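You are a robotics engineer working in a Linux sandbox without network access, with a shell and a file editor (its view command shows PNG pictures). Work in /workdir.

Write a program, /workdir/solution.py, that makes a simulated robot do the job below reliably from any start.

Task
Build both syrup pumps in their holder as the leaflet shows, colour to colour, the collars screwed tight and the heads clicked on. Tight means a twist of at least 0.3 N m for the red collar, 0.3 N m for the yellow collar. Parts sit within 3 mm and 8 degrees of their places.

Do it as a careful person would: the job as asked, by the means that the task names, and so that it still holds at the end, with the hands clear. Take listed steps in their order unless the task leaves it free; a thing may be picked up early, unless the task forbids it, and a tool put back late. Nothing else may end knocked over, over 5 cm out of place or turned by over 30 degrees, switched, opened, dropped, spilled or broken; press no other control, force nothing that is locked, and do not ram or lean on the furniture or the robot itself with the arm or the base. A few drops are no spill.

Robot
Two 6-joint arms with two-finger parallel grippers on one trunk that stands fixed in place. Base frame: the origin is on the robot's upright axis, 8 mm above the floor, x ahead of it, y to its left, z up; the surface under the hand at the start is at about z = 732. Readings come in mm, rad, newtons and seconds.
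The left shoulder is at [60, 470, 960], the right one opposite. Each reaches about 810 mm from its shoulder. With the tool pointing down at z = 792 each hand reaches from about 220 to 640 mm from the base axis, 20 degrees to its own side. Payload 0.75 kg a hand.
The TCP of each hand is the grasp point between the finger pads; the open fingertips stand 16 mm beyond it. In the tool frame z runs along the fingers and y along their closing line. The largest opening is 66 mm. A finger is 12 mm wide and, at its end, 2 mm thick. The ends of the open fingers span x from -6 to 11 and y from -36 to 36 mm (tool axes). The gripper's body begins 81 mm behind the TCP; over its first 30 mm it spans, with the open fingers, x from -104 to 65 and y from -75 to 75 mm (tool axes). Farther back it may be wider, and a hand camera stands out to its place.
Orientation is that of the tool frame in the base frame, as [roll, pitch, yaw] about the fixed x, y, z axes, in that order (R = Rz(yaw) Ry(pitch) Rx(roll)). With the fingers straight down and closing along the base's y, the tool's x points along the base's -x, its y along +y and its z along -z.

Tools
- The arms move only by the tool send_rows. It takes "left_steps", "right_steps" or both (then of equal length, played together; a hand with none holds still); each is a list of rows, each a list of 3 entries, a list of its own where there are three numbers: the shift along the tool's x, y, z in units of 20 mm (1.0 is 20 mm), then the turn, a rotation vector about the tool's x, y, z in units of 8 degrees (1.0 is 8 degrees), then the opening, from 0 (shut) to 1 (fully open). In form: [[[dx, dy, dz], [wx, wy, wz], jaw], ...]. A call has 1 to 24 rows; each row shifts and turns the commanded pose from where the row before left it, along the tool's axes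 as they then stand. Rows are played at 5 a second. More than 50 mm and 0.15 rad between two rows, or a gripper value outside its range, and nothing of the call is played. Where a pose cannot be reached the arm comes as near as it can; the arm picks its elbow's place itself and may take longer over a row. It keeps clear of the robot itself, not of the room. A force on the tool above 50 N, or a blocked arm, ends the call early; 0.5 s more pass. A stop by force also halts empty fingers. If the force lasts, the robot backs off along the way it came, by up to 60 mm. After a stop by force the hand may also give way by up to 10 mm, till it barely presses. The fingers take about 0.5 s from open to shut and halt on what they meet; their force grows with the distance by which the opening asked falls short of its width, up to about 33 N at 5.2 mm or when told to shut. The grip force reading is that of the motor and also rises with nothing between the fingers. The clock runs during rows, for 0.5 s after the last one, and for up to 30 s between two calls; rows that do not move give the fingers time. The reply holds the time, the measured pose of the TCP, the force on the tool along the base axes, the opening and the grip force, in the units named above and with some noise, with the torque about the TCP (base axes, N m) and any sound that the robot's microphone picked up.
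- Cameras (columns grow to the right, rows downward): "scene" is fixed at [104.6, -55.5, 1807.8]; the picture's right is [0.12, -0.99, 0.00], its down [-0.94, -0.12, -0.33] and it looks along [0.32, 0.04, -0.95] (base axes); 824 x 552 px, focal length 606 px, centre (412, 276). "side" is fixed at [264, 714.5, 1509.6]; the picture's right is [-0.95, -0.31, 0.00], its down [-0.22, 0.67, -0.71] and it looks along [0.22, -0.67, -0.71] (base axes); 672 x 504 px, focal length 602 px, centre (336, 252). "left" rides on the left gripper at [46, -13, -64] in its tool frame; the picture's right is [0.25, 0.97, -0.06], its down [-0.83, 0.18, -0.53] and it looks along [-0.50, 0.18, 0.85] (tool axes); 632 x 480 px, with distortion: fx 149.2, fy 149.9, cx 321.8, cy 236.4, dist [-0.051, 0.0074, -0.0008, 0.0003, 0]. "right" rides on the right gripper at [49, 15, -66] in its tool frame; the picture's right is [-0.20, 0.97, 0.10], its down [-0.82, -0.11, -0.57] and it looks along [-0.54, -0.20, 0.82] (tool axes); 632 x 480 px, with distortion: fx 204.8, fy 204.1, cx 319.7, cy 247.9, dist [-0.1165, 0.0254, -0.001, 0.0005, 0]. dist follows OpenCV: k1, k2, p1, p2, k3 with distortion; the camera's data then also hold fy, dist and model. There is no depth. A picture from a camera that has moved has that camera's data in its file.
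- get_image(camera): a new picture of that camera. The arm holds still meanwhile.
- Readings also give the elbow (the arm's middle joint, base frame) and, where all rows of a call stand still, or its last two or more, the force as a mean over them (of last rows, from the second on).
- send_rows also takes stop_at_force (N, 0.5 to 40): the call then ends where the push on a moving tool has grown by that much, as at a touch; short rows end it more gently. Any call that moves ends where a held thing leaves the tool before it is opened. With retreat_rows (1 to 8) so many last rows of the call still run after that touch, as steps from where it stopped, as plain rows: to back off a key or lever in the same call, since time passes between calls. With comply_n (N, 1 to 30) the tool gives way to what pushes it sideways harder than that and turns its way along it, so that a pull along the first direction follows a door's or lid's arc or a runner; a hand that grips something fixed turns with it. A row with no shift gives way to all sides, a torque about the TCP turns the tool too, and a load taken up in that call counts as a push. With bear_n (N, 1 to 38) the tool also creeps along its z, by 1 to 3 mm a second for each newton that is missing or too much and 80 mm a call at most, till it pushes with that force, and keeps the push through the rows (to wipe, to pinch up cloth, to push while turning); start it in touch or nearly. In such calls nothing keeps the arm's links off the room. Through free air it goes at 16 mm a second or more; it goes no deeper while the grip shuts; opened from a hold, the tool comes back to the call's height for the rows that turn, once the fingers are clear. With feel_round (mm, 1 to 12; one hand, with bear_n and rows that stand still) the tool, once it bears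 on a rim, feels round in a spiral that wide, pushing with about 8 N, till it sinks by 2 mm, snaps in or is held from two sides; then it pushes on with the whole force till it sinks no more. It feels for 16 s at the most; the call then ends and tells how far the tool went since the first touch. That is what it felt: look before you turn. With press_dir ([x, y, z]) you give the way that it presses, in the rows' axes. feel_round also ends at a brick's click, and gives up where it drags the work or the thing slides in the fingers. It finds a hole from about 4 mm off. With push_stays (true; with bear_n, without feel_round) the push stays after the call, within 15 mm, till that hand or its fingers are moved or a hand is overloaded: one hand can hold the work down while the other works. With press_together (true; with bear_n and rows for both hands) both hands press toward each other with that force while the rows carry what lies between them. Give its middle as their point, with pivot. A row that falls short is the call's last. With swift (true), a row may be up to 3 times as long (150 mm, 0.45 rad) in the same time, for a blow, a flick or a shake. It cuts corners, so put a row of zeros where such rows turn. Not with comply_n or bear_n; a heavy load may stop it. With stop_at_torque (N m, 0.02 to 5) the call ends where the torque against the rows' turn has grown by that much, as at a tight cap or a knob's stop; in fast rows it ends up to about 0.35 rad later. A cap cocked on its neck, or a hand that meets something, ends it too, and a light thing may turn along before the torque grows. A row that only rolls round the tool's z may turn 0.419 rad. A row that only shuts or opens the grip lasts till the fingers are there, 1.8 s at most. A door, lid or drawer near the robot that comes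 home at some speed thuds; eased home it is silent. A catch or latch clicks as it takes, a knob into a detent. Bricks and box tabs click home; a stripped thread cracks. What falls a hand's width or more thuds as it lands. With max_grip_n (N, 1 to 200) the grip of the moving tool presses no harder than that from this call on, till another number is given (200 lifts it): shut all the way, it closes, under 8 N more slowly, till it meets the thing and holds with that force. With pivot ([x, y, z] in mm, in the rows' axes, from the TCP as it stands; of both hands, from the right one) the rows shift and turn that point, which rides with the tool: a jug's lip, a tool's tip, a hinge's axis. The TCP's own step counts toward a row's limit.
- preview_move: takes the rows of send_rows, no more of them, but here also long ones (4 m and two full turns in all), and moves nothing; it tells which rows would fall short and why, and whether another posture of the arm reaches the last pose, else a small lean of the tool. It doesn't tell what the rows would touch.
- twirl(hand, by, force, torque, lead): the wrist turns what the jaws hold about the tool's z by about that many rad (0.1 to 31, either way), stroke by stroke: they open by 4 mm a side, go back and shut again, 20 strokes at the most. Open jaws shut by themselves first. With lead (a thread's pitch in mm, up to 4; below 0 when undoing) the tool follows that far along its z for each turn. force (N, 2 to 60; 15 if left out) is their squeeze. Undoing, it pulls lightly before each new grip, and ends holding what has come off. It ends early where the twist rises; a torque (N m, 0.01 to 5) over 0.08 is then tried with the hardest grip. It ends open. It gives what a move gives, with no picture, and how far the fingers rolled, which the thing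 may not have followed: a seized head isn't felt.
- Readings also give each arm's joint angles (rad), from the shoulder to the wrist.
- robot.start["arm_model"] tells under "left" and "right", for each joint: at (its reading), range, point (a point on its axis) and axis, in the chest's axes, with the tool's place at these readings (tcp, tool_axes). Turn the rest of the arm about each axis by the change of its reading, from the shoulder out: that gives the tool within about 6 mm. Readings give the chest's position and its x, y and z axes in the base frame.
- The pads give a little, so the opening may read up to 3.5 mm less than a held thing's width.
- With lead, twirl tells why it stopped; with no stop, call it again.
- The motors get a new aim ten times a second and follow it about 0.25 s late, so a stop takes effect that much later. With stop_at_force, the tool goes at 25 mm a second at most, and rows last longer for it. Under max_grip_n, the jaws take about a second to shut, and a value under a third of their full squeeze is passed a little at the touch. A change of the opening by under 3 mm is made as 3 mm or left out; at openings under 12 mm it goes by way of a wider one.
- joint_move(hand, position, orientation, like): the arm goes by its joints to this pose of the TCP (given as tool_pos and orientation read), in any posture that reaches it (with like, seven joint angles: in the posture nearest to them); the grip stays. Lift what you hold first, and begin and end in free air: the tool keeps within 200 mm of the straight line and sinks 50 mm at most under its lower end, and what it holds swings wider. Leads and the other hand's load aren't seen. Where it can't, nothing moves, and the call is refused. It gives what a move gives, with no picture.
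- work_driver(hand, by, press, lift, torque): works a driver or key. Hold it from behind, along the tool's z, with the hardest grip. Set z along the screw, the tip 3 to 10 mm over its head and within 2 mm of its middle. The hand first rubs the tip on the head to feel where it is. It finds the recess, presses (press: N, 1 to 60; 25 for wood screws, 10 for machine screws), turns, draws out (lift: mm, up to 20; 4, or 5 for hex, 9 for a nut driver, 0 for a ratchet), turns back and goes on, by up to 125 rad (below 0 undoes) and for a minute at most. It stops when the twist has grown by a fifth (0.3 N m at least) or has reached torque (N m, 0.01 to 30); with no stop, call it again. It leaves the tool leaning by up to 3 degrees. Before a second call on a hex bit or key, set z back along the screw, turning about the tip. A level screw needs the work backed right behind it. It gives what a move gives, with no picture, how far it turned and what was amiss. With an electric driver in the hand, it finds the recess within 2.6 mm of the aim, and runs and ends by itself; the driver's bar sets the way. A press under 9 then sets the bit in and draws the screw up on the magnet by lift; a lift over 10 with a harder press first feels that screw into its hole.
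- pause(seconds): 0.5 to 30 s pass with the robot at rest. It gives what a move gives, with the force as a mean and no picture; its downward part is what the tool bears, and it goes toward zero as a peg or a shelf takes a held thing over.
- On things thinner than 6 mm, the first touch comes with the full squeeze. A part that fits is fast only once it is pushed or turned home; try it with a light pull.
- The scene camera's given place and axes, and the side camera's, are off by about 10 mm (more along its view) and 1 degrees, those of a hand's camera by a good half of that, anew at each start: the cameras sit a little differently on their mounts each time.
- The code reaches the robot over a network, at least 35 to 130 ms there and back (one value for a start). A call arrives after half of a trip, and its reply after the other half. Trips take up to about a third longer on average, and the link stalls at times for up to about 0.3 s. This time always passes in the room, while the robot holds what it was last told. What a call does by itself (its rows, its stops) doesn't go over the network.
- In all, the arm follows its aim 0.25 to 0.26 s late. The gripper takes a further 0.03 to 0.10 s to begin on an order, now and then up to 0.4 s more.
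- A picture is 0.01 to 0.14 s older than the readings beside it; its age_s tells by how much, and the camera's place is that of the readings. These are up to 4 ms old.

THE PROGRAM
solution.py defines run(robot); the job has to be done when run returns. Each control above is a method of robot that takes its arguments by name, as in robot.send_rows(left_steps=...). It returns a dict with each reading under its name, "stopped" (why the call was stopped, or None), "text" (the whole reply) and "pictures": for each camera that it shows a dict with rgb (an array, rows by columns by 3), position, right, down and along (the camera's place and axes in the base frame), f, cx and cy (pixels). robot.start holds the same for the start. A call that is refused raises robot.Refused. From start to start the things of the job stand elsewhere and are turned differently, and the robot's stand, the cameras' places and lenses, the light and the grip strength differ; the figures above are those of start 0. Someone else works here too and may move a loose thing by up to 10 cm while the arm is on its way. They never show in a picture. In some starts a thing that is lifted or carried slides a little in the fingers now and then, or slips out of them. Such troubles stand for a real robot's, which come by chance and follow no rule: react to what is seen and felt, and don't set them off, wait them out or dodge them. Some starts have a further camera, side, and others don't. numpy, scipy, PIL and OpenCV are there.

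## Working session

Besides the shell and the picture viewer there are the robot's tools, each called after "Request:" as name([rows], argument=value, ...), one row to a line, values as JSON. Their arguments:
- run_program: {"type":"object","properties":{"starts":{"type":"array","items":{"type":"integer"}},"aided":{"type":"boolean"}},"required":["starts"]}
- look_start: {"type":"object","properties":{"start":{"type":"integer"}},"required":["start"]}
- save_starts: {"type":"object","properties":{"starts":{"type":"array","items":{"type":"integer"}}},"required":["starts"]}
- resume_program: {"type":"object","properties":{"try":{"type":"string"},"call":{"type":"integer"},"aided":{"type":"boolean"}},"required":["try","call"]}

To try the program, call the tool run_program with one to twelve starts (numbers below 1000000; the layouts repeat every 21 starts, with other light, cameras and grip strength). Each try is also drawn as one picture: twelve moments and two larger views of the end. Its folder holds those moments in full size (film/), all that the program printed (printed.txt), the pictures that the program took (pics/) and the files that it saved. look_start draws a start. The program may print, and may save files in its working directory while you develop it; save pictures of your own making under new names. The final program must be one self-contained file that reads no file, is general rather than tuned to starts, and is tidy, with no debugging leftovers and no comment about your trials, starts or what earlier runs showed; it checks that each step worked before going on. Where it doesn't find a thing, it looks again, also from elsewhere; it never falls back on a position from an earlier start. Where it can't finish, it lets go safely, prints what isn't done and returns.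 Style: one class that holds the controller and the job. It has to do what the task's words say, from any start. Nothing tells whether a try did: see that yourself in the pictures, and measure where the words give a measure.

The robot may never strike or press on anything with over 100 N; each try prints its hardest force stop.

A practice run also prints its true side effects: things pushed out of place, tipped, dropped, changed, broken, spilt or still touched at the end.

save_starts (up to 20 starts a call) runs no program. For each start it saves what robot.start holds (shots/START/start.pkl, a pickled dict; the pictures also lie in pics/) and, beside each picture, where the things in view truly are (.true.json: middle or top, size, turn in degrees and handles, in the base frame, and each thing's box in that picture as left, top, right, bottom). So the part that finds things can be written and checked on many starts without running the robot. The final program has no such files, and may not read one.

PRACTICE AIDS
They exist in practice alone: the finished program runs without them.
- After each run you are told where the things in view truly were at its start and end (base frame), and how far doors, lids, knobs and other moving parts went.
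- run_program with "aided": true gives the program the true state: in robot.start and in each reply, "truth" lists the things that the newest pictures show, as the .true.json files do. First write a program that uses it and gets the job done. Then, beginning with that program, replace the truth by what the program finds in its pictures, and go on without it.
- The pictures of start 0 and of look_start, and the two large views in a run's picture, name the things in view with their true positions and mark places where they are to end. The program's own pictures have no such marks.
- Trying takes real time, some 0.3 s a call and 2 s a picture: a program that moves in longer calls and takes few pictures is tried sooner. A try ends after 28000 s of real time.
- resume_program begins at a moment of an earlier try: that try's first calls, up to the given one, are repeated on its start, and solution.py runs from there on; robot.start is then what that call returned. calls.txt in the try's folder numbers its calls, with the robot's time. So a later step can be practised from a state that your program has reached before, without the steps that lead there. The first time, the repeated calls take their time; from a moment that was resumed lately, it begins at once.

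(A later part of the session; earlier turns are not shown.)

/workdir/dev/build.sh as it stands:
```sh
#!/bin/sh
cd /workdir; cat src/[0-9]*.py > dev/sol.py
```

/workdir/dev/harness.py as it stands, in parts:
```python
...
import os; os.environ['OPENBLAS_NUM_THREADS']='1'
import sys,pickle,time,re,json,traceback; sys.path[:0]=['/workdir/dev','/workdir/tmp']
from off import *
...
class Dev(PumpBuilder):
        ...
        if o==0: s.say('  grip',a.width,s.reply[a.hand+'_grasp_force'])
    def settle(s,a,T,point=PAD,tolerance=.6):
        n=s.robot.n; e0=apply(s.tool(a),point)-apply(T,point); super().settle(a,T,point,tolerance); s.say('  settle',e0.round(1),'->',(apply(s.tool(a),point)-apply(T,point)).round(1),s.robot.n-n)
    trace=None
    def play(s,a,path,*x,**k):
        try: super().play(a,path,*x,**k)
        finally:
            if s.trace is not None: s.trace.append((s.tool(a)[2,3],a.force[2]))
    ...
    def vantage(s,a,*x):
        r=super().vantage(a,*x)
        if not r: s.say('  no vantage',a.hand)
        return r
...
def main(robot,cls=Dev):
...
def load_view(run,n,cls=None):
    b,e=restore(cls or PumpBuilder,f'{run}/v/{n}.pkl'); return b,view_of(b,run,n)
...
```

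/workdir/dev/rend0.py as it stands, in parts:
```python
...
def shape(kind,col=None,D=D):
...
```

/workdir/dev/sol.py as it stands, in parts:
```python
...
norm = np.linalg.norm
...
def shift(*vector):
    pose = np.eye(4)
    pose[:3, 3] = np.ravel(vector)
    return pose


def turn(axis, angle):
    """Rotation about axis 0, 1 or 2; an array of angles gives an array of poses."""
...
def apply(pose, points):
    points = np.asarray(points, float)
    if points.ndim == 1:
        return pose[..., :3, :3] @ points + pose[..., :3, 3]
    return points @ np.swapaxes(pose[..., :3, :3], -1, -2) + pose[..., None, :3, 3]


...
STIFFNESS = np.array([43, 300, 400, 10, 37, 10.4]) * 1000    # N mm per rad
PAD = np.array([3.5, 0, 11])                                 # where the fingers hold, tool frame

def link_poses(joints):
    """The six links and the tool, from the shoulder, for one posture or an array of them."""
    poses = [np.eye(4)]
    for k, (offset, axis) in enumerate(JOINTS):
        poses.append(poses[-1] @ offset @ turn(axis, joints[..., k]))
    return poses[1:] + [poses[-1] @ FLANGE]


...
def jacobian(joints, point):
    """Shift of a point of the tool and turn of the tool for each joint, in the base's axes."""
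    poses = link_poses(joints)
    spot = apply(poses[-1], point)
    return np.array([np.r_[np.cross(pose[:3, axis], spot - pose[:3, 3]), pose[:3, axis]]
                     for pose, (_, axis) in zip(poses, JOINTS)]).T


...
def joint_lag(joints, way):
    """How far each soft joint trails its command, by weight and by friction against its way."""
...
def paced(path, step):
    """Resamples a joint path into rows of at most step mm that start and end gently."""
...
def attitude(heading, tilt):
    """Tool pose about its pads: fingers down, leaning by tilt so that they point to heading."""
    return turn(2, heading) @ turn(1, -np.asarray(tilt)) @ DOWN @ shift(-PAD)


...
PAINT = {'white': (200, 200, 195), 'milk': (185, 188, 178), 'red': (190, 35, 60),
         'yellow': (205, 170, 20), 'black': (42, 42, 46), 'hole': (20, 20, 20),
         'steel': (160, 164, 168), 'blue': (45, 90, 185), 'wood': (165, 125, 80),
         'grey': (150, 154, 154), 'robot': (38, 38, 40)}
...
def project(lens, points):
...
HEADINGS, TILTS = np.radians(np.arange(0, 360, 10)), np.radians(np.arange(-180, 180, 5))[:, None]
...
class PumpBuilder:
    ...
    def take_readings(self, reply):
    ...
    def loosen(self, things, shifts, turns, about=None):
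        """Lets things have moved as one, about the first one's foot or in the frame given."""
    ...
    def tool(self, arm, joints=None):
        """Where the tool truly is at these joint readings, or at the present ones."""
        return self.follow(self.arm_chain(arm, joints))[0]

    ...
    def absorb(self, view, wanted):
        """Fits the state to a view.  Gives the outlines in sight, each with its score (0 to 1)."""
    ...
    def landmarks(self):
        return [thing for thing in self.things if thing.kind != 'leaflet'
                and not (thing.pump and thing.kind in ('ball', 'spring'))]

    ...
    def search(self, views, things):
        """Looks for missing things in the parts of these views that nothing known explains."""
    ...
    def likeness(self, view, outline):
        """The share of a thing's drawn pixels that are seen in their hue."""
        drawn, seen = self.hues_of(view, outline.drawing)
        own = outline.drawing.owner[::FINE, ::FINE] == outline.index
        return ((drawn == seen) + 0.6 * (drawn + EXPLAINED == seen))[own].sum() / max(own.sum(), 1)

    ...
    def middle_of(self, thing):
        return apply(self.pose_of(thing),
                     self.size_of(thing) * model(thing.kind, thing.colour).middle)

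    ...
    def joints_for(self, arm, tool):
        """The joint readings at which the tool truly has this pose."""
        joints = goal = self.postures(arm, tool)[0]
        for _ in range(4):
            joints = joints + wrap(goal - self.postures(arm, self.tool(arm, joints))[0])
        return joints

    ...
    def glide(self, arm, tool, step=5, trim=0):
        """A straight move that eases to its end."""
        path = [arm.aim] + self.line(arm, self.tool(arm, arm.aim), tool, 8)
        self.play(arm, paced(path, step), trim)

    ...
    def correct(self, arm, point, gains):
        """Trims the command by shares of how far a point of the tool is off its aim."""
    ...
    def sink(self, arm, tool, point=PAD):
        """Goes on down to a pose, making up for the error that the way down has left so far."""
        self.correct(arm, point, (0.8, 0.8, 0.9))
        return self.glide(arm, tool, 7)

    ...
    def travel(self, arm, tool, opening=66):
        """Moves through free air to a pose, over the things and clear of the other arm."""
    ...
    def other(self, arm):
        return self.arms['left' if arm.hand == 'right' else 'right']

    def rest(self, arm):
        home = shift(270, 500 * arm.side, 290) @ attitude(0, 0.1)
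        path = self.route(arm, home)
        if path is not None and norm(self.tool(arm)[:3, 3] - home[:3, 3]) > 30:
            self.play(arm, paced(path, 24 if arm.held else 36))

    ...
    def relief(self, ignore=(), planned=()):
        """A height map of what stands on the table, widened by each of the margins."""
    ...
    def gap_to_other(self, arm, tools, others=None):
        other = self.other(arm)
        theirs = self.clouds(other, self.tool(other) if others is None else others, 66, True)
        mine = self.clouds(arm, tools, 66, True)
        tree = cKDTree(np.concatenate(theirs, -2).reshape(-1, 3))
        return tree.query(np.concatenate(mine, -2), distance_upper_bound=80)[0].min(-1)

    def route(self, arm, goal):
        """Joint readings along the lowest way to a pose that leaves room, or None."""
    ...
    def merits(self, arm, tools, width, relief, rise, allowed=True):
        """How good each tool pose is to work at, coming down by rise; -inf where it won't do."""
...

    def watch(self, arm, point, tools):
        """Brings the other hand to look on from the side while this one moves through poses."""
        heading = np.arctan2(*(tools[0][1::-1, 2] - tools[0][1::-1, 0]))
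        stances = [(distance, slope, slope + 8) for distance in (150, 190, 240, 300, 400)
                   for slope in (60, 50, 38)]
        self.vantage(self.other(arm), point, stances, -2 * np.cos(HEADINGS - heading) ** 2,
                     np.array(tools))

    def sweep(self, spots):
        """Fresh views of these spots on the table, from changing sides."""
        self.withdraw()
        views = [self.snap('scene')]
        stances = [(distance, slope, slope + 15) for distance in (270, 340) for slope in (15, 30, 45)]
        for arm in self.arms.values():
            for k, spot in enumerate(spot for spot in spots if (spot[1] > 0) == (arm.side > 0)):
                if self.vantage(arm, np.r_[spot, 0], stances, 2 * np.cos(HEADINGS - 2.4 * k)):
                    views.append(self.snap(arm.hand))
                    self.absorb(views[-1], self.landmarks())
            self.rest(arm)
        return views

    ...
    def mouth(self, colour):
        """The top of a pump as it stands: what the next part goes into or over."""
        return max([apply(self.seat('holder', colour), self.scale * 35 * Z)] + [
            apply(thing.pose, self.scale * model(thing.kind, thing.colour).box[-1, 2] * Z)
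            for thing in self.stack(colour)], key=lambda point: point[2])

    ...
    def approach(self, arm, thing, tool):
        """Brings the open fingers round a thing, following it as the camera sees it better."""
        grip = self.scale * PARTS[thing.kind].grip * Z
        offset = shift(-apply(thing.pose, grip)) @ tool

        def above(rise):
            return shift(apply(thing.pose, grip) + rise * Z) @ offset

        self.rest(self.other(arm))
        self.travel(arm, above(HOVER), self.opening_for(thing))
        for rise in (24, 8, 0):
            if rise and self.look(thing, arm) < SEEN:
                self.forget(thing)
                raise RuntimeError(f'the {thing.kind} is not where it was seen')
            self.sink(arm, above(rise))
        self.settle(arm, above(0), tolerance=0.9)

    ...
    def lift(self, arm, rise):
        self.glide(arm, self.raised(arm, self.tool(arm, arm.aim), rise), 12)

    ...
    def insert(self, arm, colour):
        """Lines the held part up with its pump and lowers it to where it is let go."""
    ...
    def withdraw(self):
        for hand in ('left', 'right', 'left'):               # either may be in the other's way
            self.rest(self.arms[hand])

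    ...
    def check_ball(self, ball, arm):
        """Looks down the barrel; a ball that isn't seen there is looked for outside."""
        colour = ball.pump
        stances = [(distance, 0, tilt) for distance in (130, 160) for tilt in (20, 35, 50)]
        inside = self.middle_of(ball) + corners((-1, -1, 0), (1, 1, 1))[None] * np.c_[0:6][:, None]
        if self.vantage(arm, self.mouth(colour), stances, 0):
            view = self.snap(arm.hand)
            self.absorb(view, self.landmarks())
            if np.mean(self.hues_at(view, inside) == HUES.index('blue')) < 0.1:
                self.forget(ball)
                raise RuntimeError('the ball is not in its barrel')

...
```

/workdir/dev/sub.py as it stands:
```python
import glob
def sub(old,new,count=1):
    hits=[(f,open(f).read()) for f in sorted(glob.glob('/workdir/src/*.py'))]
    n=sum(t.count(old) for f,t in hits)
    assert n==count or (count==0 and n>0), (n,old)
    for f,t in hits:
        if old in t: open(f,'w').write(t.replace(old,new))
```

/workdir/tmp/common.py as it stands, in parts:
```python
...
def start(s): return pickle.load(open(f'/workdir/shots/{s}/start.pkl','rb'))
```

```bash
cd /workdir && d=$(ls -d runs/* | tail -1); echo $d; cat $d/log.txt
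```

```text
runs/021_start1
joint 1 1 way [-1.  1.  1.  1. -1. -1.]
    1 1.8 1.8 2.7 2.7 5.6 12.6 14.1 14.1 14.1 15.8 16.6 16.8 16.4 16.5 18.8 19.9 21.7 21.7 21.9 25.8 25.8 25.8
    2 0.6 0.6 0.7 0.7 1.2 1.4 1.1 1.4 1.4 0.9 0.9 0.7 1.2 1.5 2.0 1.7 0.5 0.8 0.8 1.7 1.7 1.7
    3 -1.6 -1.6 -1.6 -1.6 -1.6 -0.8 -1.0 -1.0 -1.0 -1.3 -1.3 -1.3 -1.0 -0.7 -0.9 -0.8 -2.6 -3.3 -3.3 -3.0 -3.0 -3.0
    4 -0.6 -0.6 -1.3 -1.3 -3.8 3.6 5.6 5.5 5.5 5.9 5.3 5.3 3.4 -0.2 -0.2 -1.5 1.7 1.6 1.4 1.2 1.2 1.2
    5 0.9 0.9 0.9 0.9 1.0 0.0 0.5 0.4 0.4 0.4 0.3 0.3 0.2 0.1 0.4 0.3 0.8 1.2 1.2 1.2 1.2 1.2
joint 2 1 way [-1.  1.  1.  1. -1. -1.]
    1 -0.2 0.1 0.0 0.2 0.3 0.4 0.4 0.4 -0.1 -0.1 2.3 2.4 2.7 2.7 2.4 2.2 2.2 2.2 2.2 2.0 1.6 1.6
    2 1.5 2.9 4.4 4.4 7.9 7.6 7.6 7.6 10.6 10.6 12.1 11.8 12.5 15.4 16.6 16.5 16.5 16.5 16.5 16.8 18.8 18.8
    3 0.4 0.2 0.2 0.2 0.1 0.1 0.1 0.1 -0.7 -0.7 1.9 2.4 2.6 2.4 2.4 1.4 1.4 1.4 1.4 1.4 1.5 1.5
    4 -0.5 -2.4 -3.4 -3.5 -6.0 -5.2 -5.2 -5.2 -5.3 -5.3 4.0 3.1 0.4 -0.7 -1.4 4.0 4.0 4.0 4.0 3.8 2.4 2.4
    5 -0.2 -1.5 -1.6 -1.6 -3.5 -3.6 -3.6 -3.6 -3.2 -3.2 -6.3 -6.5 -6.5 -6.7 -6.8 -6.4 -6.4 -6.4 -6.4 -6.4 -6.5 -6.5
joint 2 -1 way [-1.  1.  1.  1. -1. -1.]
    1 2.7 5.2 5.2 6.5 6.5 10.2 10.1 10.1 9.7 9.7 9.7 9.6 10.0 10.3 10.1 10.1 10.4 10.4 10.1 10.2 10.2 10.2
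    2 -0.1 -0.5 -0.5 -1.2 -1.5 -6.5 -6.5 -6.5 -8.5 -8.5 -8.5 -8.5 -9.1 -10.0 -11.2 -11.2 -17.9 -17.9 -17.3 -17.6 -17.6 -17.6
    3 -0.3 -0.5 -0.5 -1.3 -1.3 -1.3 -1.3 -1.3 -7.6 -7.6 -7.6 -8.1 -8.1 -8.2 -8.2 -8.2 -7.6 -7.6 -7.5 -7.5 -7.5 -7.5
    4 0.6 0.3 0.3 1.2 1.3 2.9 3.0 3.0 4.8 4.8 4.8 -2.3 -2.1 -1.5 0.1 0.1 4.5 4.5 -1.3 -1.4 -1.4 -1.4
    5 0.4 0.4 0.4 0.5 0.5 0.7 0.7 0.7 4.4 4.4 4.4 4.4 4.4 4.4 4.4 4.4 3.7 3.7 14.8 14.8 14.8 14.8
joint 0 1 way [-1.  1.  1.  1. -1. -1.]
    0 0.0 0.0 2.2 2.4 3.2 4.3 6.0 6.0 7.7 8.8 8.8 11.5 11.5 11.5 14.7 14.6 15.6 15.6 18.3 18.4 20.9 21.5
    1 0.2 0.2 0.0 0.2 0.2 0.2 -0.1 -0.1 2.1 5.8 5.8 5.7 5.9 7.9 8.2 7.9 7.8 8.2 8.4 8.5 7.5 7.6
    2 0.0 0.0 2.5 2.6 2.5 2.2 1.8 1.8 2.2 0.6 0.6 0.7 0.4 -0.8 -1.1 -0.9 0.8 0.6 0.5 0.3 1.2 1.1
    3 0.0 0.0 0.3 0.3 0.0 0.9 0.6 0.6 0.0 -0.5 -0.5 -1.0 -1.0 -1.0 -2.2 -1.1 -1.1 -1.0 -1.0 -1.1 -5.6 -5.7
    4 -0.1 -0.1 -3.3 -3.5 -3.5 -3.2 -2.9 -2.9 -0.1 2.5 2.5 2.6 2.5 1.8 0.2 -4.0 -6.1 -6.3 -6.5 -5.9 -5.8 -3.9
    5 -0.0 -0.0 -0.1 -0.0 1.3 2.3 4.2 4.2 4.2 5.2 5.2 4.5 4.6 4.5 3.8 0.6 0.5 0.5 2.9 3.1 2.6 3.1
joint 4 1 way [-1.  1.  1.  1. -1. -1.]
    0 0.0 0.2 -1.1 -1.2 -1.1 -1.2 -1.2 -1.2 -1.1 -1.1 -1.1 -0.7 -0.9 -0.9 -0.9 -0.9 -0.9 -1.3 -1.1 -1.1 -1.6 -1.6
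    1 0.0 4.4 4.6 4.8 6.3 6.1 6.1 6.1 5.9 5.9 5.9 6.8 7.1 7.1 7.1 7.1 6.9 7.0 7.0 7.0 6.6 6.9
    2 0.0 0.2 0.1 0.1 0.0 0.3 0.3 0.3 0.6 0.6 0.6 -0.4 -1.2 -1.2 -1.2 -1.2 -0.9 -0.4 -0.4 -0.4 1.5 1.2
    3 0.0 -0.2 3.1 3.1 2.7 2.7 2.7 2.7 2.7 2.7 2.7 1.1 0.9 0.9 0.9 0.9 0.9 0.3 -0.4 -0.4 0.5 0.5
    4 0.0 9.9 6.2 5.3 8.7 8.7 8.7 8.7 8.5 8.5 8.5 15.4 17.4 17.4 17.4 17.4 17.2 22.2 22.2 22.2 22.7 22.9
    5 0.0 5.2 0.5 0.5 0.7 0.7 0.7 0.7 0.7 0.7 0.7 0.4 0.5 0.5 0.5 0.5 0.5 0.5 0.9 0.9 0.2 0.2
joint 3 1 way [-1.  1.  1.  1. -1. -1.]
    1 0.0 0.0 0.0 2.1 2.4 2.4 2.4 2.4 2.4 2.1 2.3 2.3 2.6 2.8 2.2 2.1 2.1 2.1 2.1 2.1 2.5 2.5
    2 0.0 0.0 0.0 0.5 0.2 0.2 0.2 0.2 0.2 1.7 1.4 1.4 1.7 1.8 3.0 3.1 3.1 3.1 3.1 3.1 2.5 2.5
    3 0.0 0.0 0.0 5.9 5.9 5.9 5.9 5.9 5.9 11.4 11.4 11.4 11.4 11.5 16.1 16.2 16.2 16.2 16.2 16.2 21.2 21.2
    4 0.0 0.0 0.0 -1.7 -1.9 -1.9 -1.9 -1.9 -1.9 -2.7 -2.8 -2.8 -3.1 -3.3 -2.9 -2.9 -2.9 -2.9 -2.9 -2.9 -2.6 -2.6
    5 0.0 0.0 0.0 -2.0 -1.9 -1.9 -1.9 -1.9 -1.9 -2.7 -2.6 -2.6 -2.7 -2.6 -2.1 -2.0 -2.0 -2.0 -2.0 -2.0 -2.9 -2.9
END cpu 1 MB 159
```

```bash
cd /workdir && export OPENBLAS_NUM_THREADS=1 && cat > dev/exp8.py <<'E'
from harness import *
class E(Dev):
    def jm(s,arm):
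        q=arm.aim+joint_lag(arm.aim,arm.way)+arm.trim; arm.command=link_poses(q)[-1]; q=q.copy(); q[[0,3,5]]*=-arm.side
        s.take_readings(s.robot.joint_move(hand=arm.hand, position=(arm.command[:3, 3] + SHOULDERS[arm.hand]).tolist(),
            orientation=Rotation.from_matrix(arm.command[:3, :3]).as_euler('xyz').tolist(),like=np.insert(q,2,0).tolist()))
    def build(s):
        arm=s.arms['left']; s.withdraw()
        T=shift(560,370,90)@attitude(0,.2)
        s.travel(arm,shift(55*Z)@T,30)
        for j,d in ((1,1),(2,1),(2,-1),(0,1),(4,1),(3,1)):
            s.glide(arm,shift(30*Z)@T,10,-arm.trim); s.glide(arm,T,7); j0=arm.joints; out=[]; w=arm.way.copy(); r0=arm.read; t0=s.reply['time_s']
            for k in range(22):
                s.jm(arm); out.append(1e3*(arm.joints-j0)); arm.trim=arm.trim+np.eye(6)[j]*1e-3*d; s.robot.verbose=False
            print('joint',j,d,'way',w,(s.reply['time_s']-t0)/22)
            for i in range(6):
                if i==j or abs(np.array(out)[:,i]).max()>1: print('   ',i,' '.join(f'{x[i]:.1f}' for x in out))
def run(robot): main(robot,E)
E
```

```text
(no output)
```

Request:
resume_program(try="018_start1", call=175)

```text
start 1: the program ran to its end; ended at 429 s after 147 calls; force stops 0; side effects: none; picture: runs/022_start1/film.png
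truly, at the start (base frame, mm): strawberry bottle middle [451.0, 210.0, 795.0], turned 5.0 degrees; pump barrel middle [500.0, 324.0, 797.0], turned 1.0 degrees; valve ball middle [570.0, 154.0, 772.0], turned -116.0 degrees; pump spring middle [533.0, 413.0, 761.0], turned -178.0 degrees; pump plunger middle [415.0, 128.0, 773.0], turned 13.0 degrees; mango bottle middle [377.0, -530.0, 795.0], turned 2.0 degrees; pump barrel middle [612.0, -251.0, 797.0], turned -127.0 degrees; valve ball middle [490.0, -215.0, 772.0], turned -90.0 degrees; pump spring middle [632.0, 40.0, 761.0], turned 122.0 degrees; pump plunger middle [348.0, -346.0, 773.0], turned 149.0 degrees; red collar middle [658.0, 145.0, 760.0], turned 152.0 degrees; red pump head middle [315.0, -102.0, 757.0], turned 60.0 degrees; yellow collar middle [735.0, -407.0, 760.0], turned -1.0 degrees; yellow pump head middle [405.0, -69.0, 757.0], turned -154.0 degrees; drying rack middle [490.0, -306.0, 763.0], turned -90.0 degrees; drying rack middle [611.0, 235.0, 763.0], turned -116.0 degrees
truly, at the end (base frame, mm): strawberry bottle middle [521.0, 20.0, 800.0], turned -6.0 degrees; pump barrel middle [521.0, 20.0, 810.0], turned -67.0 degrees; valve ball middle [570.0, 154.0, 772.0], turned -116.0 degrees; pump spring middle [533.0, 413.0, 761.0], turned -178.0 degrees; pump plunger middle [415.0, 128.0, 773.0], turned 13.0 degrees; mango bottle middle [510.0, -86.0, 800.0], turned 83.0 degrees; pump barrel middle [511.0, -86.0, 810.0], turned -103.0 degrees; valve ball middle [490.0, -215.0, 772.0], turned -90.0 degrees; pump spring middle [632.0, 40.0, 761.0], turned 122.0 degrees; pump plunger middle [348.0, -346.0, 773.0], turned 149.0 degrees; red collar middle [658.0, 145.0, 760.0],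 turned 152.0 degrees; red pump head middle [315.0, -102.0, 757.0], turned 60.0 degrees; yellow collar middle [735.0, -407.0, 760.0], turned -1.0 degrees; yellow pump head middle [405.0, -69.0, 757.0], turned -154.0 degrees; drying rack middle [611.0, 235.0, 763.0], turned -116.0 degrees; drying rack middle [490.0, -306.0, 763.0], turned -90.0 degrees
```

```bash
cd /workdir && d=$(ls -d runs/* | tail -1); echo $d; cat $d/log.txt
```

```text
runs/022_start1
joint 1 1 way [-1.  1.  1.  1. -1. -1.] 0.7727272727272727
    0 -0.6 -0.8 -1.6 -1.5 -1.5 -1.7 -1.7 -1.9 -1.9 -1.8 -1.0 -1.5 -2.0 -1.9 -2.0 -2.3 -2.3 -1.8 -1.8 -1.8 -1.7 -2.2
    1 1.6 1.6 2.1 4.6 4.6 5.1 5.4 7.4 7.6 8.4 15.5 15.9 15.7 15.6 18.4 18.9 18.9 20.8 21.3 21.3 21.6 24.5
    3 0.0 -0.0 0.5 0.6 0.6 0.3 0.3 0.1 0.1 0.1 -1.4 2.0 2.1 2.3 1.7 1.5 1.5 1.5 1.5 1.5 1.5 1.4
    4 -0.2 -0.2 -0.6 -1.7 -1.7 -2.0 -2.3 -2.0 -2.2 -2.9 4.8 3.9 1.9 -0.1 3.7 3.9 3.8 4.0 3.6 3.6 2.4 0.2
    5 -2.4 -2.5 -4.0 -2.6 -2.6 -4.0 -4.0 -4.1 -4.1 -4.1 4.6 1.9 1.5 1.4 1.6 1.5 1.5 1.8 1.8 1.8 1.8 1.5
joint 2 1 way [-1.  1.  1.  1. -1. -1.] 0.7727272727272727
    1 -0.0 -0.0 0.2 0.2 3.0 3.1 3.1 3.1 3.1 3.1 3.5 3.2 3.3 3.3 3.3 3.3 3.3 3.5 3.3 3.3 2.9 2.7
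    2 0.6 0.6 0.6 0.6 1.1 0.8 0.8 0.8 2.0 2.0 2.8 4.9 6.5 8.2 10.5 10.5 10.5 14.2 14.5 14.5 14.0 15.5
    3 -2.1 -2.1 -2.1 -2.1 -1.7 -1.7 -1.7 -1.7 -1.7 -1.7 -1.9 -1.9 -1.8 -1.8 -2.7 -2.7 -2.7 -2.9 -2.9 -2.9 3.0 -0.8
    4 0.8 0.8 0.6 0.6 9.7 10.1 10.1 10.1 9.1 9.1 8.3 6.5 5.4 3.7 4.1 4.1 4.1 3.4 3.5 3.5 3.9 4.0
    5 1.1 1.1 1.1 1.1 0.1 0.1 0.1 0.1 0.0 0.0 0.0 -0.1 -0.1 -0.2 0.6 0.6 0.6 0.7 0.7 0.7 -4.7 4.4
joint 2 -1 way [-1.  1.  1.  1. -1. -1.] 0.7727272727272727
    1 0.0 0.2 0.2 1.6 1.6 3.2 3.2 3.7 3.7 3.7 3.7 3.9 3.9 3.9 3.1 3.1 3.1 3.4 3.4 3.5 3.4 3.5
    2 0.0 0.0 0.0 -0.2 -0.2 0.4 0.4 0.1 0.1 0.1 0.1 -0.2 -0.2 -0.2 -4.9 -4.9 -4.9 -6.1 -6.1 -6.7 -6.7 -8.2
    4 0.0 -0.1 -0.1 0.2 0.2 1.6 1.6 -6.5 -6.5 -6.5 -6.5 -6.5 -6.5 -6.5 -2.2 -2.2 -2.2 -4.4 -4.4 -4.4 -4.2 -3.9
joint 0 1 way [-1.  1.  1.  1. -1. -1.] 0.7727272727272727
    0 0.0 0.0 0.1 0.2 2.8 2.8 4.8 4.8 7.5 7.7 7.7 10.4 10.4 12.7 12.7 14.6 14.6 16.3 16.2 16.1 16.3 16.3
    1 0.2 0.2 0.2 0.3 1.4 1.4 1.2 1.2 1.6 1.6 1.6 2.2 2.2 4.1 4.1 4.2 4.2 3.9 4.1 4.1 4.8 5.0
    2 0.0 0.0 1.5 1.3 1.0 1.0 1.5 1.5 0.9 1.0 1.0 1.5 1.5 1.7 1.7 0.8 0.8 1.8 1.4 2.0 1.8 1.5
    3 0.0 0.0 0.0 -0.3 -1.9 -1.9 -1.6 -1.6 -2.0 -1.9 -1.9 -2.8 -2.8 -3.6 -3.6 -4.2 -4.2 -0.2 2.4 2.3 2.3 2.3
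    4 -0.1 -0.1 -1.7 -1.8 -1.4 -1.4 -0.8 -0.8 -0.9 -0.9 -0.9 -0.7 -0.7 -0.1 -0.1 -0.0 -0.0 0.4 1.7 1.9 2.1 2.3
    5 -0.0 -0.0 -0.0 -0.1 -0.3 -0.3 -1.1 -1.1 1.8 1.9 1.9 2.7 2.7 2.5 2.5 2.7 2.7 -3.5 -5.2 -5.3 -5.1 -5.1
joint 4 1 way [-1.  1.  1.  1. -1. -1.] 0.7681818181818172
    1 0.2 0.2 0.2 1.0 1.0 2.0 2.3 2.3 2.3 2.3 2.3 2.3 2.6 2.6 2.6 2.6 2.6 2.6 2.2 2.1 2.1 2.1
    2 -0.3 -0.3 -0.3 3.9 4.1 5.3 4.5 4.5 4.5 4.5 4.5 4.5 4.7 4.7 4.7 4.7 4.7 4.7 7.9 8.2 8.2 8.2
    3 0.0 0.0 0.0 0.8 0.8 -0.9 -1.1 -1.1 -1.1 -1.1 -1.1 -1.1 -1.5 -1.5 -1.5 -1.5 -1.5 -1.5 -3.0 2.6 2.6 2.6
    4 -0.0 -0.0 -0.0 -0.2 -0.3 1.3 3.3 3.3 3.3 3.3 3.3 3.3 4.6 4.6 4.6 4.6 4.6 4.6 8.1 13.3 13.3 13.3
    5 0.0 0.0 0.0 -0.4 -0.4 0.2 0.3 0.3 0.3 0.3 0.3 0.3 -0.8 -0.8 -0.8 -0.8 -0.8 -0.8 -0.4 -3.5 -3.5 -3.5
joint 3 1 way [-1.  1.  1.  1. -1. -1.] 0.7772727272727283
    2 0.0 0.0 0.0 0.0 1.8 1.8 1.8 2.1 2.1 2.1 1.6 1.6 1.6 1.6 1.6 1.6 1.6 1.6 1.6 1.6 1.4 1.5
    3 0.0 0.0 0.0 0.0 6.7 6.7 6.7 6.7 6.7 6.7 11.0 11.0 11.0 11.0 11.0 11.0 11.0 14.0 14.0 14.0 20.0 20.1
    5 0.0 0.0 0.0 0.0 -2.0 -2.0 -2.0 -2.0 -2.0 -2.0 -3.5 -3.5 -3.5 -3.5 -3.5 -3.5 -3.5 0.4 0.4 0.4 -2.6 -2.5
END cpu 1 MB 159
```

```bash
cd /workdir && export OPENBLAS_NUM_THREADS=1 && cat > dev/exp8.py <<'E'
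from harness import *
class E(Dev):
    def kick(s,arm,error,point=PAD):
        W=np.array([1,1,.7,25,25,25]); J=jacobian(arm.joints,point)*W[:,None]; want=np.r_[error,0,0,0]*W
        def option(used):
            step=np.linalg.pinv(J*used)@want*used
            return norm(J@step-want)**2+np.dot(used,[.05,.5,.4,.05,.08,.02]),step
        step=min(map(option,itertools.product((0,1),repeat=6)),key=lambda o:o[0])[1]
        arm.way=np.sign(step); arm.trim=arm.trim+step; j0=arm.joints
        s.play(arm,[arm.aim]); print('     asked',(1e3*step).round(1),'got',(1e3*(arm.joints-j0)).round(1))
    def build(s):
        s.withdraw(); rng=np.random.default_rng(1); rel=s.relief()
        for arm in s.arms.values():
            k=0
            while k<10:
                T=shift(rng.uniform(280,700),arm.side*rng.uniform(-100,500),rng.uniform(20,110))@attitude(rng.uniform(0,6.3),rng.uniform(-.3,1.1))
                if s.merits(arm,shift(-12*Z)@T[None],40,rel,55)[0]<-5: continue
                k+=1
                e=lambda h:(apply(s.tool(arm),PAD)-apply(T,PAD)-h*Z).round(1)
                s.travel(arm,shift(55*Z)@T,30); out=[]
                for h in (24,8,0): s.sink(arm,shift(h*Z)@T)
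                out.append(e(0))
                for _ in range(3):
                    s.correct(arm,PAD,.6); top=s.joints_for(arm,shift(14*Z)@T); s.play(arm,[top,top]+paced([top,arm.aim],7)); out.append(e(0))
                print('RETRY',arm.hand,T[:3,3].round(),f'tilt {np.degrees(np.arccos(-T[2,2])):.0f}',*out)
                for a in (k,k+2.5):
                    T=shift(1.5*np.cos(a),1.5*np.sin(a),0)@T; out=[e(0)]
                    for _ in range(6):
                        if norm(e(0)*(1,1,.5))<.65: break
                        s.kick(arm,-e(0)); out.append(e(0))
                    print('   KICK',*out)
                s.lift(arm,50)
            s.rest(arm)
def run(robot): main(robot,E)
E
```

```text
(no output)
```

Request:
resume_program(try="018_start1", call=175)

```text
start 1: the program ran to its end; ended at 765 s after 307 calls; force stops 0; side effects: none; picture: runs/023_start1/film.png
truly, at the start (base frame, mm): strawberry bottle middle [451.0, 210.0, 795.0], turned 5.0 degrees; pump barrel middle [500.0, 324.0, 797.0], turned 1.0 degrees; valve ball middle [570.0, 154.0, 772.0], turned -116.0 degrees; pump spring middle [533.0, 413.0, 761.0], turned -178.0 degrees; pump plunger middle [415.0, 128.0, 773.0], turned 13.0 degrees; mango bottle middle [377.0, -530.0, 795.0], turned 2.0 degrees; pump barrel middle [612.0, -251.0, 797.0], turned -127.0 degrees; valve ball middle [490.0, -215.0, 772.0], turned -90.0 degrees; pump spring middle [632.0, 40.0, 761.0], turned 122.0 degrees; pump plunger middle [348.0, -346.0, 773.0], turned 149.0 degrees; red collar middle [658.0, 145.0, 760.0], turned 152.0 degrees; red pump head middle [315.0, -102.0, 757.0], turned 60.0 degrees; yellow collar middle [735.0, -407.0, 760.0], turned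 -1.0 degrees; yellow pump head middle [405.0, -69.0, 757.0], turned -154.0 degrees; drying rack middle [490.0, -306.0, 763.0], turned -90.0 degrees; drying rack middle [611.0, 235.0, 763.0], turned -116.0 degrees
truly, at the end (base frame, mm): strawberry bottle middle [521.0, 20.0, 800.0], turned -6.0 degrees; pump barrel middle [521.0, 20.0, 810.0], turned -67.0 degrees; valve ball middle [570.0, 154.0, 772.0], turned -116.0 degrees; pump spring middle [570.0, 366.0, 761.0], turned -178.0 degrees; pump plunger middle [415.0, 128.0, 773.0], turned 13.0 degrees; mango bottle middle [510.0, -86.0, 800.0], turned 83.0 degrees; pump barrel middle [511.0, -86.0, 810.0], turned -103.0 degrees; valve ball middle [490.0, -215.0, 772.0], turned -90.0 degrees; pump spring middle [632.0, 40.0, 761.0], turned 122.0 degrees; pump plunger middle [348.0, -346.0, 773.0], turned 149.0 degrees; red collar middle [658.0, 145.0, 760.0], turned 152.0 degrees; red pump head middle [315.0, -102.0, 757.0], turned 60.0 degrees; yellow collar middle [735.0, -407.0, 760.0], turned -1.0 degrees; yellow pump head middle [405.0, -69.0, 757.0], turned -154.0 degrees; drying rack middle [490.0, -306.0, 763.0], turned -90.0 degrees
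```

```bash
cd /workdir && d=$(ls -d runs/* | tail -1); echo $d; grep -v asked $d/log.txt | tr -s ' '
```

```text
runs/023_start1
RETRY left [497. 470. 44.] tilt 8 [-1.2 0.5 -0.4] [ 0.5 -0.2 0.6] [ 0. -0.8 -0.2] [-0.2 0.7 0.4]
 KICK [-1. -0.6 0.4] [-0.6 -0.7 0.2] [-0.2 -0.2 0.1]
 KICK [1.2 0.4 0.1] [ 0.4 0.4 -0.1]
RETRY left [452. 395. 67.] tilt 15 [-0.6 0.4 -0.6] [-0.1 1.1 -0.3] [ 0.6 0.5 -0.7] [-0.9 -1.5 -0.3]
 KICK [-0.3 -2.8 -0.3] [-0.3 -0.2 -0.4]
 KICK [ 0. 1.3 -0.4] [ 0.2 2. -0.4] [0.4 0.2 0.3]
RETRY left [597. 221. 61.] tilt 7 [-0.6 0.5 -0.7] [ 0.2 -0.2 -0.3] [ 0.1 -0.2 1.4] [ 1.1 -1.1 1.2]
 KICK [ 2.5 -1.3 1.2] [-1.8 0.3 -5.4] [ 1.3 -1.1 5.8] [ 0.2 -0.8 -0.1] [-0. -0.6 -0.7] [ 0.3 0.4 -0.7]
 KICK [-0.8 1.5 -0.7] [ 0.2 -0.5 -0.6]
RETRY left [550. 405. 83.] tilt 50 [-0.4 -0.4 0. ] [-0.2 -1. -1. ] [-1.1 -0.1 -1.7] [-0.1 0.2 0.2]
 KICK [0.9 1.4 0.2] [0.8 1.3 2.6] [ 0.3 -0.9 0.3] [ 0.4 -1.4 -0.4] [ 0.1 -0.9 -0.2] [-0.4 0.4 0.6]
 KICK [-1.8 0.1 0.6] [ 0.4 -0.6 -0.6] [-0.4 0.1 0.8]
RETRY left [490. 202. 98.] tilt 49 [ 0.1 -0.5 0.8] [-0.4 0.3 -0.3] [-0.1 -0.4 0.3] [-1.1 0.5 -1.1]
 KICK [-1.5 1.9 -1.1] [ 0.8 0.4 -0.2] [0.2 0.2 0.7]
 KICK [-0.3 -1.2 0.7] [-1.4 -1.1 0.3] [ 0.7 -1.2 0.4] [0.3 0.7 0.8] [-0.5 0.4 -0.7] [0.5 0.1 0.2]
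RETRY left [568. 369. 48.] tilt 2 [-2.2 0.7 -1.7] [ 2.1 -1.2 2.2] [ 0.5 -0.7 0.2] [-0.9 -0.4 -0.2]
 KICK [-2.4 0. -0.2] [ 0.3 -0.2 -0.2]
 KICK [ 1.2 -1.4 -0.2] [ 1.4 -0.4 -0.1] [-0.2 0.8 -0.3] [-0.6 0.9 0.1] [-0.4 0.9 0.1] [0.7 0.6 1.4] [ 1. -0.5 0.1]
RETRY left [314. 414. 109.] tilt 21 [ 0.1 -0. -0.9] [ 0.2 -0.9 -0. ] [ 0.4 0.2 -0.2] [0.1 1.6 0.4]
 KICK [-1.1 0.6 0.4] [-0.2 -1.3 0.3] [-0.8 0.1 -0.2] [ 1.1 -0.8 0.6] [ 0.3 1.5 -0.1] [-1.3 0.7 -0.3] [ 0.6 -0.4 -0.3]
 KICK [ 2.1 -0.3 -0.3] [ 0.4 -1.1 0.3] [ 0. 1.1 -0.3] [-0.3 -0.2 -0.3]
RETRY left [396. -90. 88.] tilt 50 [-0.4 0.4 0.9] [ 0.4 -1. -0.5] [-0.1 0.4 -0.4] [-0.4 -0.3 -3. ]
 KICK [-0.2 -1.8 -3. ] [-0.4 0. -0.9]
 KICK [ 0.3 1.3 -0.9] [-0. 0.7 0.2] [1.5 0. 0.7] [ 0.2 0.4 -1.6] [-2.1 0. -1. ] [ 0.3 -0.1 1. ]
RETRY left [396. 36. 86.] tilt 60 [ 1.4 -1.7 2.4] [-2.3 0.7 -2. ] [-0.8 -0.9 -0.7] [ 0. 0.7 -1. ]
 KICK [ 1.4 0. -1. ] [ 0.2 0.8 -0.5] [ 0.4 -0.1 -0.2]
 KICK [-0.3 1.2 -0.2] [-0.3 0.8 -1.4] [ 0. -0.2 0.9]
RETRY left [305. 397. 46.] tilt 8 [ 0. 0.4 -0.2] [-0.5 0.3 -0.4] [-0.5 -0.7 0.3] [0.4 0.8 1. ]
 KICK [1.6 1.6 1. ] [ 1.2 -0.3 -0.2] [-1.9 0.7 -0.2] [-0.2 -0.1 -0.5]
 KICK [-1.7 0. -0.5] [-0.1 -0.1 -0.6]
RETRY right [ 427. -226. 49.] tilt 2 [-0.8 -0.2 -0.8] [-0.1 -0.4 0.2] [0.9 1.2 1.9] [-0.2 -0.6 -0.7]
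 KICK [-1.1 -1.9 -0.7] [-0.2 0.3 -1.1] [0.8 0.7 1.8] [-0.3 -0.2 -0.7]
 KICK [ 1.1 0.3 -0.7] [ 0.7 0.1 -1.1] [-1.4 -0.8 -1.1] [1.7 1. 2.3] [-0.4 0.3 -0.6]
RETRY right [ 526. -404. 97.] tilt 19 [ 0.5 -0.2 -0.8] [-0.2 -0.9 -0.2] [-0.6 0.1 -0.7] [-0.2 0.9 0.7]
 KICK [ 0.4 -0.4 0.7] [-0.7 -0.5 0.3] [-0.5 0.2 0.1]
 KICK [-0.2 1.7 0.1] [ 1.1 -0. 0.3] [-0.7 -0. 0.3] [ 0.6 -0.1 -0.2]
RETRY right [ 411. -241. 118.] tilt 46 [-0.5 -0.8 -0.6] [-0.2 1.3 0.7] [ 0.4 -0.6 -0.2] [-0.3 -0.4 -0.3]
 KICK [ 1.2 -0.6 -0.3] [-0.1 -0.7 0.9] [ 0.7 1.7 -0.6] [-0.4 -0. 0.8]
 KICK [-1.4 1. 0.8] [-0.3 0.2 0.4]
RETRY right [ 444. -483. 88.] tilt 25 [-0.5 0.4 0.4] [ 0.3 -0. -0.6] [-0.5 -0.7 -0.4] [-0.1 -0.1 0.8]
 KICK [0.9 1.1 0.8] [0.1 1.3 0. ] [ 0.1 -0.2 -0.1]
 KICK [-1.4 -0.6 -0.1] [-0.2 -0.6 0.2]
RETRY right [ 407. -145. 113.] tilt 62 [0.2 1.7 0.8] [ 3.1 -0.7 2.5] [2. 1.8 3. ] [ 1. -0.6 -0.2]
 KICK [ 0.5 0.9 -0.2] [-1.2 -0.1 -2. ] [-1. -0.8 -0.9] [-0.6 -0.4 -0. ] [ 1.1 -0.5 0.5] [0.8 0.8 1. ] [-0.2 -0.4 -0.4]
 KICK [-0.8 -1.8 -0.4] [-0.6 0.4 0.1] [-0.7 0.3 -0.1] [-1. -0.1 -0.5] [ 0.6 -0.6 -0.4] [ 0.2 0.5 -0.3]
RETRY right [ 406. -497. 55.] tilt 31 [ 0.1 0. -0. ] [-0.8 0.4 -0.9] [-0.4 -1.9 -0.6] [ 0.9 1.3 -0. ]
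 KICK [-0.5 1.7 -0. ] [-0.4 -1.4 0.3] [-0.1 1. 0.2] [-0.4 -0.7 0.2] [-1.6 -0.2 -0.6] [-0.6 -0.2 -0.4] [ 0.7 -0.7 0.5]
 KICK [ 1.6 -1.9 0.5] [1.8 0.9 0.6] [-1. 1. -0.4] [-0.5 -1.2 -0.3] [-0.1 -0.7 -0. ] [0.1 1. 0.1] [0.1 1. 0.2]
RETRY right [ 619. -284. 62.] tilt 15 [0.2 0.3 0.9] [ 0.6 -0.5 1.2] [-1. -0.2 -1.5] [ 0.4 -0.8 -0.4]
 KICK [-0.7 -1.8 -0.4] [-0. 0.5 1.2] [ 0.9 -0.9 1.9] [-1. 1.8 -1.8] [-0.5 0.9 0.8] [ 1.1 -1.3 0.1] [-0.1 -0.3 0.2]
 KICK [ 1.4 -0.2 0.2] [-0.1 0.4 3.3] [-1.6 -1.1 -6.4] [0.9 1.4 3.3] [-1.4 -0.5 -3. ] [1.1 0.3 3.2] [-0.4 -0.3 -0.7]
RETRY right [ 470. -121. 74.] tilt 1 [ 0.1 -0.3 0.5] [ 0.4 -0.4 -0.8] [-0.6 -0.6 -1.2] [-0. 0.2 0.8]
 KICK [ 0.2 -1.2 0.8] [ 0.7 -0.2 0.6] [0.3 0.3 0.6]
 KICK [1. 1.6 0.6] [0.1 0.6 0.7] [-1.2 -0.7 0.8] [0. 0.6 2.4] [ 1.1 0. -1.3] [ 0.4 -0.7 -0.1] [0. 0.5 1. ]
RETRY right [ 588. -264. 57.] tilt 3 [0.2 0.3 1.3] [-0.9 0.7 -1.2] [-0.2 -0.2 0.8] [ 0.6 -0.3 1. ]
 KICK [ 2. -0.9 1. ] [-0.3 -1. -0.5] [-0.6 1.6 -0.6] [ 1. -0.1 -0.7] [ 0.8 -0.7 -0.7] [ 0.2 1. -0.7] [-2.2 -1. -0.3]
 KICK [-2.9 0.3 -0.3] [ 1.9 0.6 -0.7] [-1.6 -0.8 -0.4] [-0.3 -0.3 -0.4]
RETRY right [ 311. -476. 80.] tilt 25 [ 0. -1. 0.5] [-0.6 -0.3 -0.4] [ 0.2 0.7 -0.2] [-0.4 -0.8 0.8]
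 KICK [ 0.9 -0. 0.8] [-0.3 1. 0.2] [-0.1 0.1 -0.2]
 KICK [-1.6 0.2 -0.2] [-1. 0.5 -0.2] [ 1. -1. 0.5] [-0.1 0.4 -0.1]
END cpu 4 MB 176
```

```bash
cd /workdir && export OPENBLAS_NUM_THREADS=1 && cp tmp/src_018/* src/ && cat > tmp/e1.py <<'E'
import sys,re; sys.path.insert(0,'/workdir/dev')
from sub import sub, swap
swap('settle','''    def settle(self, arm, tool, point=PAD, tolerance=(0.7, 0.7, 1.4)):
        """Jogs single joints until a point of the tool is where it should be.

        The joints that aren't needed are left slack, so that friction keeps them still.
        """
        weights = np.r_[1 / np.array(tolerance), 35, 35, 35]
        trims = np.tile(arm.trim, (3, 1))                    # for each way that a joint can go
        for _ in range(9):
            error = weights * np.r_[apply(tool, point) - apply(self.tool(arm), point), 0, 0, 0]
            if norm(error) < 1:
                break
            rates = weights[:, None] * jacobian(arm.joints, point)
            steps = np.linalg.pinv(rates * JOINT_SETS[:, None]) @ error * JOINT_SETS
            step = steps[np.argmin(norm(steps @ rates.T - error, axis=1) ** 2
                                   + JOINT_SETS @ JOG_COSTS)]
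            trims[arm.way.astype(int), range(6)] += 0.6 * (arm.aim - arm.joints)
            arm.aim, arm.way = arm.joints + 0.8 * step, np.sign(step)
            arm.trim = trims[arm.way.astype(int), range(6)]
            self.play(arm, [arm.aim])
''')
sub('''PAD = np.array(''','''JOINT_SETS = np.array(list(itertools.product((0, 1), repeat=6)))
JOG_COSTS = np.array([0.1, 1.1, 0.9, 0.1, 0.2, 0.05])        # how coarsely each joint steps
PAD = np.array(''')
swap('vantage','''    def vantage(self, arm, point, distances, slopes, liking=0, keep_off=None):
        """Takes a hand's camera to look at a point, if it can.

        The earlier distances and slopes of the line of sight are preferred; liking rates the
        headings.
        """
        mount = self.mounts[arm.hand].pose
        hands = turn(1, np.radians(np.arange(-8, 45, 10))) @ shift(-mount[:3, 3])
        hands = hands[project(self.lenses[arm.hand], (hands @ mount)[:, 2, :3])[:, 1] > 80]
        tools = np.array([shift(point) @ attitude(HEADINGS, np.radians(slope))
                          @ shift(PAD - distance * Z) @ hands[:, None]
                          for distance in distances for slope in slopes])
        ranks = np.indices(tools.shape[:3])
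        merits = self.merits(arm, shift(-15 * Z) @ tools, 66, self.relief(), 15)
        merits += liking + 3 * (1 + tools[..., 2, 2]) - 0.25 * ranks[0] - 0.3 * ranks[1]
        for k in np.argsort(-merits.ravel())[:np.sum(merits > -9)]:
            tool = tools.reshape(-1, 4, 4)[k]
            if (keep_off is None or self.gap_to_other(arm, tool, keep_off) > 55
                    and self.route(arm, tool) is not None):
                self.travel(arm, tool)
                return True
        return False
''')
swap('watch','''    def watch(self, arm, point, tools):
        """Brings the other hand to look on from the side while this one moves through poses."""
        heading = np.arctan2(*(tools[0][1::-1, 2] - tools[0][1::-1, 0]))
        ahead = 0.85 * (arm.held.kind == 'ball')             # from the side, a finger would hide it
        self.vantage(self.other(arm), point, (150, 190, 240, 300, 400), (60, 50, 38),
                     -2.5 * (abs(np.cos(HEADINGS - heading)) - ahead) ** 2, np.array(tools))
''')
sub('''        stances = [(distance, slope, slope + 15) for distance in (270, 340) for slope in (15, 30, 45)]
''','')
sub('''                if self.vantage(arm, np.r_[spot, 0], stances, 2 * np.cos(HEADINGS - 2.4 * k)):''',
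'''                if self.vantage(arm, np.r_[spot, 0], (270, 340), (15, 30, 45),
                                2 * np.cos(HEADINGS - 2.4 * k)):''')
sub('''        stances = [(distance, 0, tilt) for distance in (130, 160) for tilt in (20, 35, 50)]
''','')
sub('self.vantage(arm, self.mouth(colour), stances, 0)','self.vantage(arm, self.mouth(colour), (130, 160), (0,))')
sub('self.settle(arm, above(0), tolerance=0.9)','self.settle(arm, above(0), tolerance=(1.1, 1.1, 1.1))')
E
cat >> dev/sub.py <<'E'
def swap(name,new):
    """replaces a whole function or method"""
    import re
    ind='    ' if new.startswith('    ') or not new else ''
    pat=re.compile(r'^'+ind+r'def '+name+r'\(.*\n(?:(?:'+ind+r'    .*)?\n)*',re.M); n=0
    for f in sorted(glob.glob('/workdir/src/*.py')):
        t=open(f).read(); m=pat.search(t)
        if m:
            old=m.group(0); tail=old[len(old.rstrip('\n'))+1:] if new else ''
            open(f,'w').write(t[:m.start()]+new+tail+t[m.end():]); n+=1
    assert n==1,(n,name)
E
python tmp/e1.py && sh dev/build.sh
sed -i 's/def settle(s,a,T,point=PAD,tolerance=.6):/def settle(s,a,T,point=PAD,**k):/; s/super().settle(a,T,point,tolerance)/super().settle(a,T,point,**k)/' dev/harness.py
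cat > tmp/t8.py <<'E'
import sys; sys.path.insert(0,'/workdir/dev')
from harness import *
for run,ns in (('018_start1',(188,191,192,195,196,198,199)),('018_start4',(193,196,197,200,201)),('018_start7',(228,231,232,236,237))):
  for n in ns:
    out=[]
    for g in (1,.6,.45,.33):
        sol.PAINT['blue']=tuple(g*np.array((45,90,185)))
        b,v=load_view('/workdir/runs/'+run,n); t=next(t for t in b.things if t.arm); b.absorb(v,[x for x in b.landmarks() if x is not t]); b.loosen([t],1,0)
        R=b.absorb(v,[t]); out.append(' '.join(f'{o.score:.2f}/{b.likeness(v,o):.2f}/{o.length:.0f}' for o in R)+f' {b.middle_of(t).round(1)}')
    print(run,n,v.camera,*out,sep=' | ')
E
python tmp/t8.py
```

```text
018_start1 | 188 | left | 0.19/0.72/63 [564.  160.6  53.8] | 0.40/0.70/65 [563.3 161.   53.7] | 0.41/0.73/63 [563.4 161.   53.8] | 0.55/0.71/67 [563.3 161.3  53.7]
018_start1 | 191 | right |  [515.2  27.1 151.6] |  [515.2  27.1 151.6] |  [515.2  27.1 151.6] |  [515.2  27.1 151.6]
018_start1 | 192 | left | 0.45/0.86/67 [516.2  27.3 151.8] | 0.72/0.86/66 [516.1  27.2 151.8] | 0.76/0.87/66 [516.1  27.  151.8] | 0.83/0.87/66 [516.   27.  151.8]
018_start1 | 195 | right | 0.93/0.78/17 [515.4  26.9 128.4] | 0.83/0.78/17 [515.4  26.9 128.4] | 0.55/0.78/17 [515.4  26.9 128.3] | 0.10/0.78/17 [515.5  27.  128.5]
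018_start1 | 196 | left | 0.30/0.87/69 [515.3  26.7 128.6] | 0.63/0.87/69 [515.3  26.5 128.6] | 0.67/0.87/69 [515.3  26.5 128.6] | 0.77/0.87/69 [515.3  26.4 128.6]
018_start1 | 198 | right | 0.97/0.92/18 [515.   26.6 124.3] | 0.91/0.92/18 [515.   26.6 124.3] | 0.58/0.92/18 [514.9  26.6 124.3] | 0.19/0.93/18 [514.9  26.6 124.2]
018_start1 | 199 | left | 0.20/0.89/69 [515.   26.7 124.4] | 0.60/0.89/69 [515.   26.7 125. ] | 0.63/0.90/69 [515.   26.6 124.9] | 0.69/0.90/69 [515.   26.6 124.8]
018_start4 | 193 | left | 0.08/0.74/79 [464.7 279.7  49.7] | 0.29/0.74/79 [464.4 279.5  49.7] | 0.34/0.77/77 [464.3 279.4  49.6] | 0.45/0.79/75 [463.7 279.3  49.7]
018_start4 | 196 | right |  [484.4 132.4 139. ] |  [484.4 132.4 139. ] |  [484.4 132.4 139. ] |  [484.4 132.4 139. ]
018_start4 | 197 | left | 0.20/0.83/79 [484.6 132.4 138.9] | 0.66/0.88/74 [484.3 131.6 138.6] | 0.81/0.88/74 [484.1 131.5 138.6] | 0.82/0.88/76 [484.4 131.7 138.6]
018_start4 | 200 | right |  [484.9 132.  117.7] |  [484.9 132.  117.7] |  [484.9 132.  117.7] |  [484.9 132.  117.7]
018_start4 | 201 | left | 0.29/0.79/77 [484.6 131.9 117.9] | 0.61/0.87/68 [485.3 131.3 115.8] | 0.70/0.87/69 [485.2 131.3 115.9] | 0.68/0.87/69 [485.4 131.5 115.8]
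018_start7 | 228 | left | 0.19/0.77/90 [520.7 276.8  50.4] | 0.50/0.73/82 [519.4 277.   50.5] | 0.56/0.73/83 [519.2 276.8  50.4] | 0.60/0.74/85 [519.3 276.9  50.5]
018_start7 | 231 | right |  [493.1 119.2 135.9] |  [493.1 119.2 135.9] |  [493.1 119.2 135.9] |  [493.1 119.2 135.9]
018_start7 | 232 | left | 0.00/0.90/90 [493.1 119.3 135.6] | 0.62/0.90/90 [493.1 119.3 135.4] | 0.70/0.90/90 [493.1 119.3 135.4] | 0.76/0.90/90 [493.1 119.3 135.4]
018_start7 | 236 | right |  [490.8 119.2 135.9] |  [490.8 119.2 135.9] |  [490.8 119.2 135.9] |  [490.8 119.2 135.9]
018_start7 | 237 | left | 0.12/0.92/89 [491.  119.6 136.1] | 0.63/0.92/89 [491.  119.6 135.9] | 0.73/0.92/89 [491.  119.5 135.9] | 0.80/0.92/89 [491.  119.5 135.9]
```

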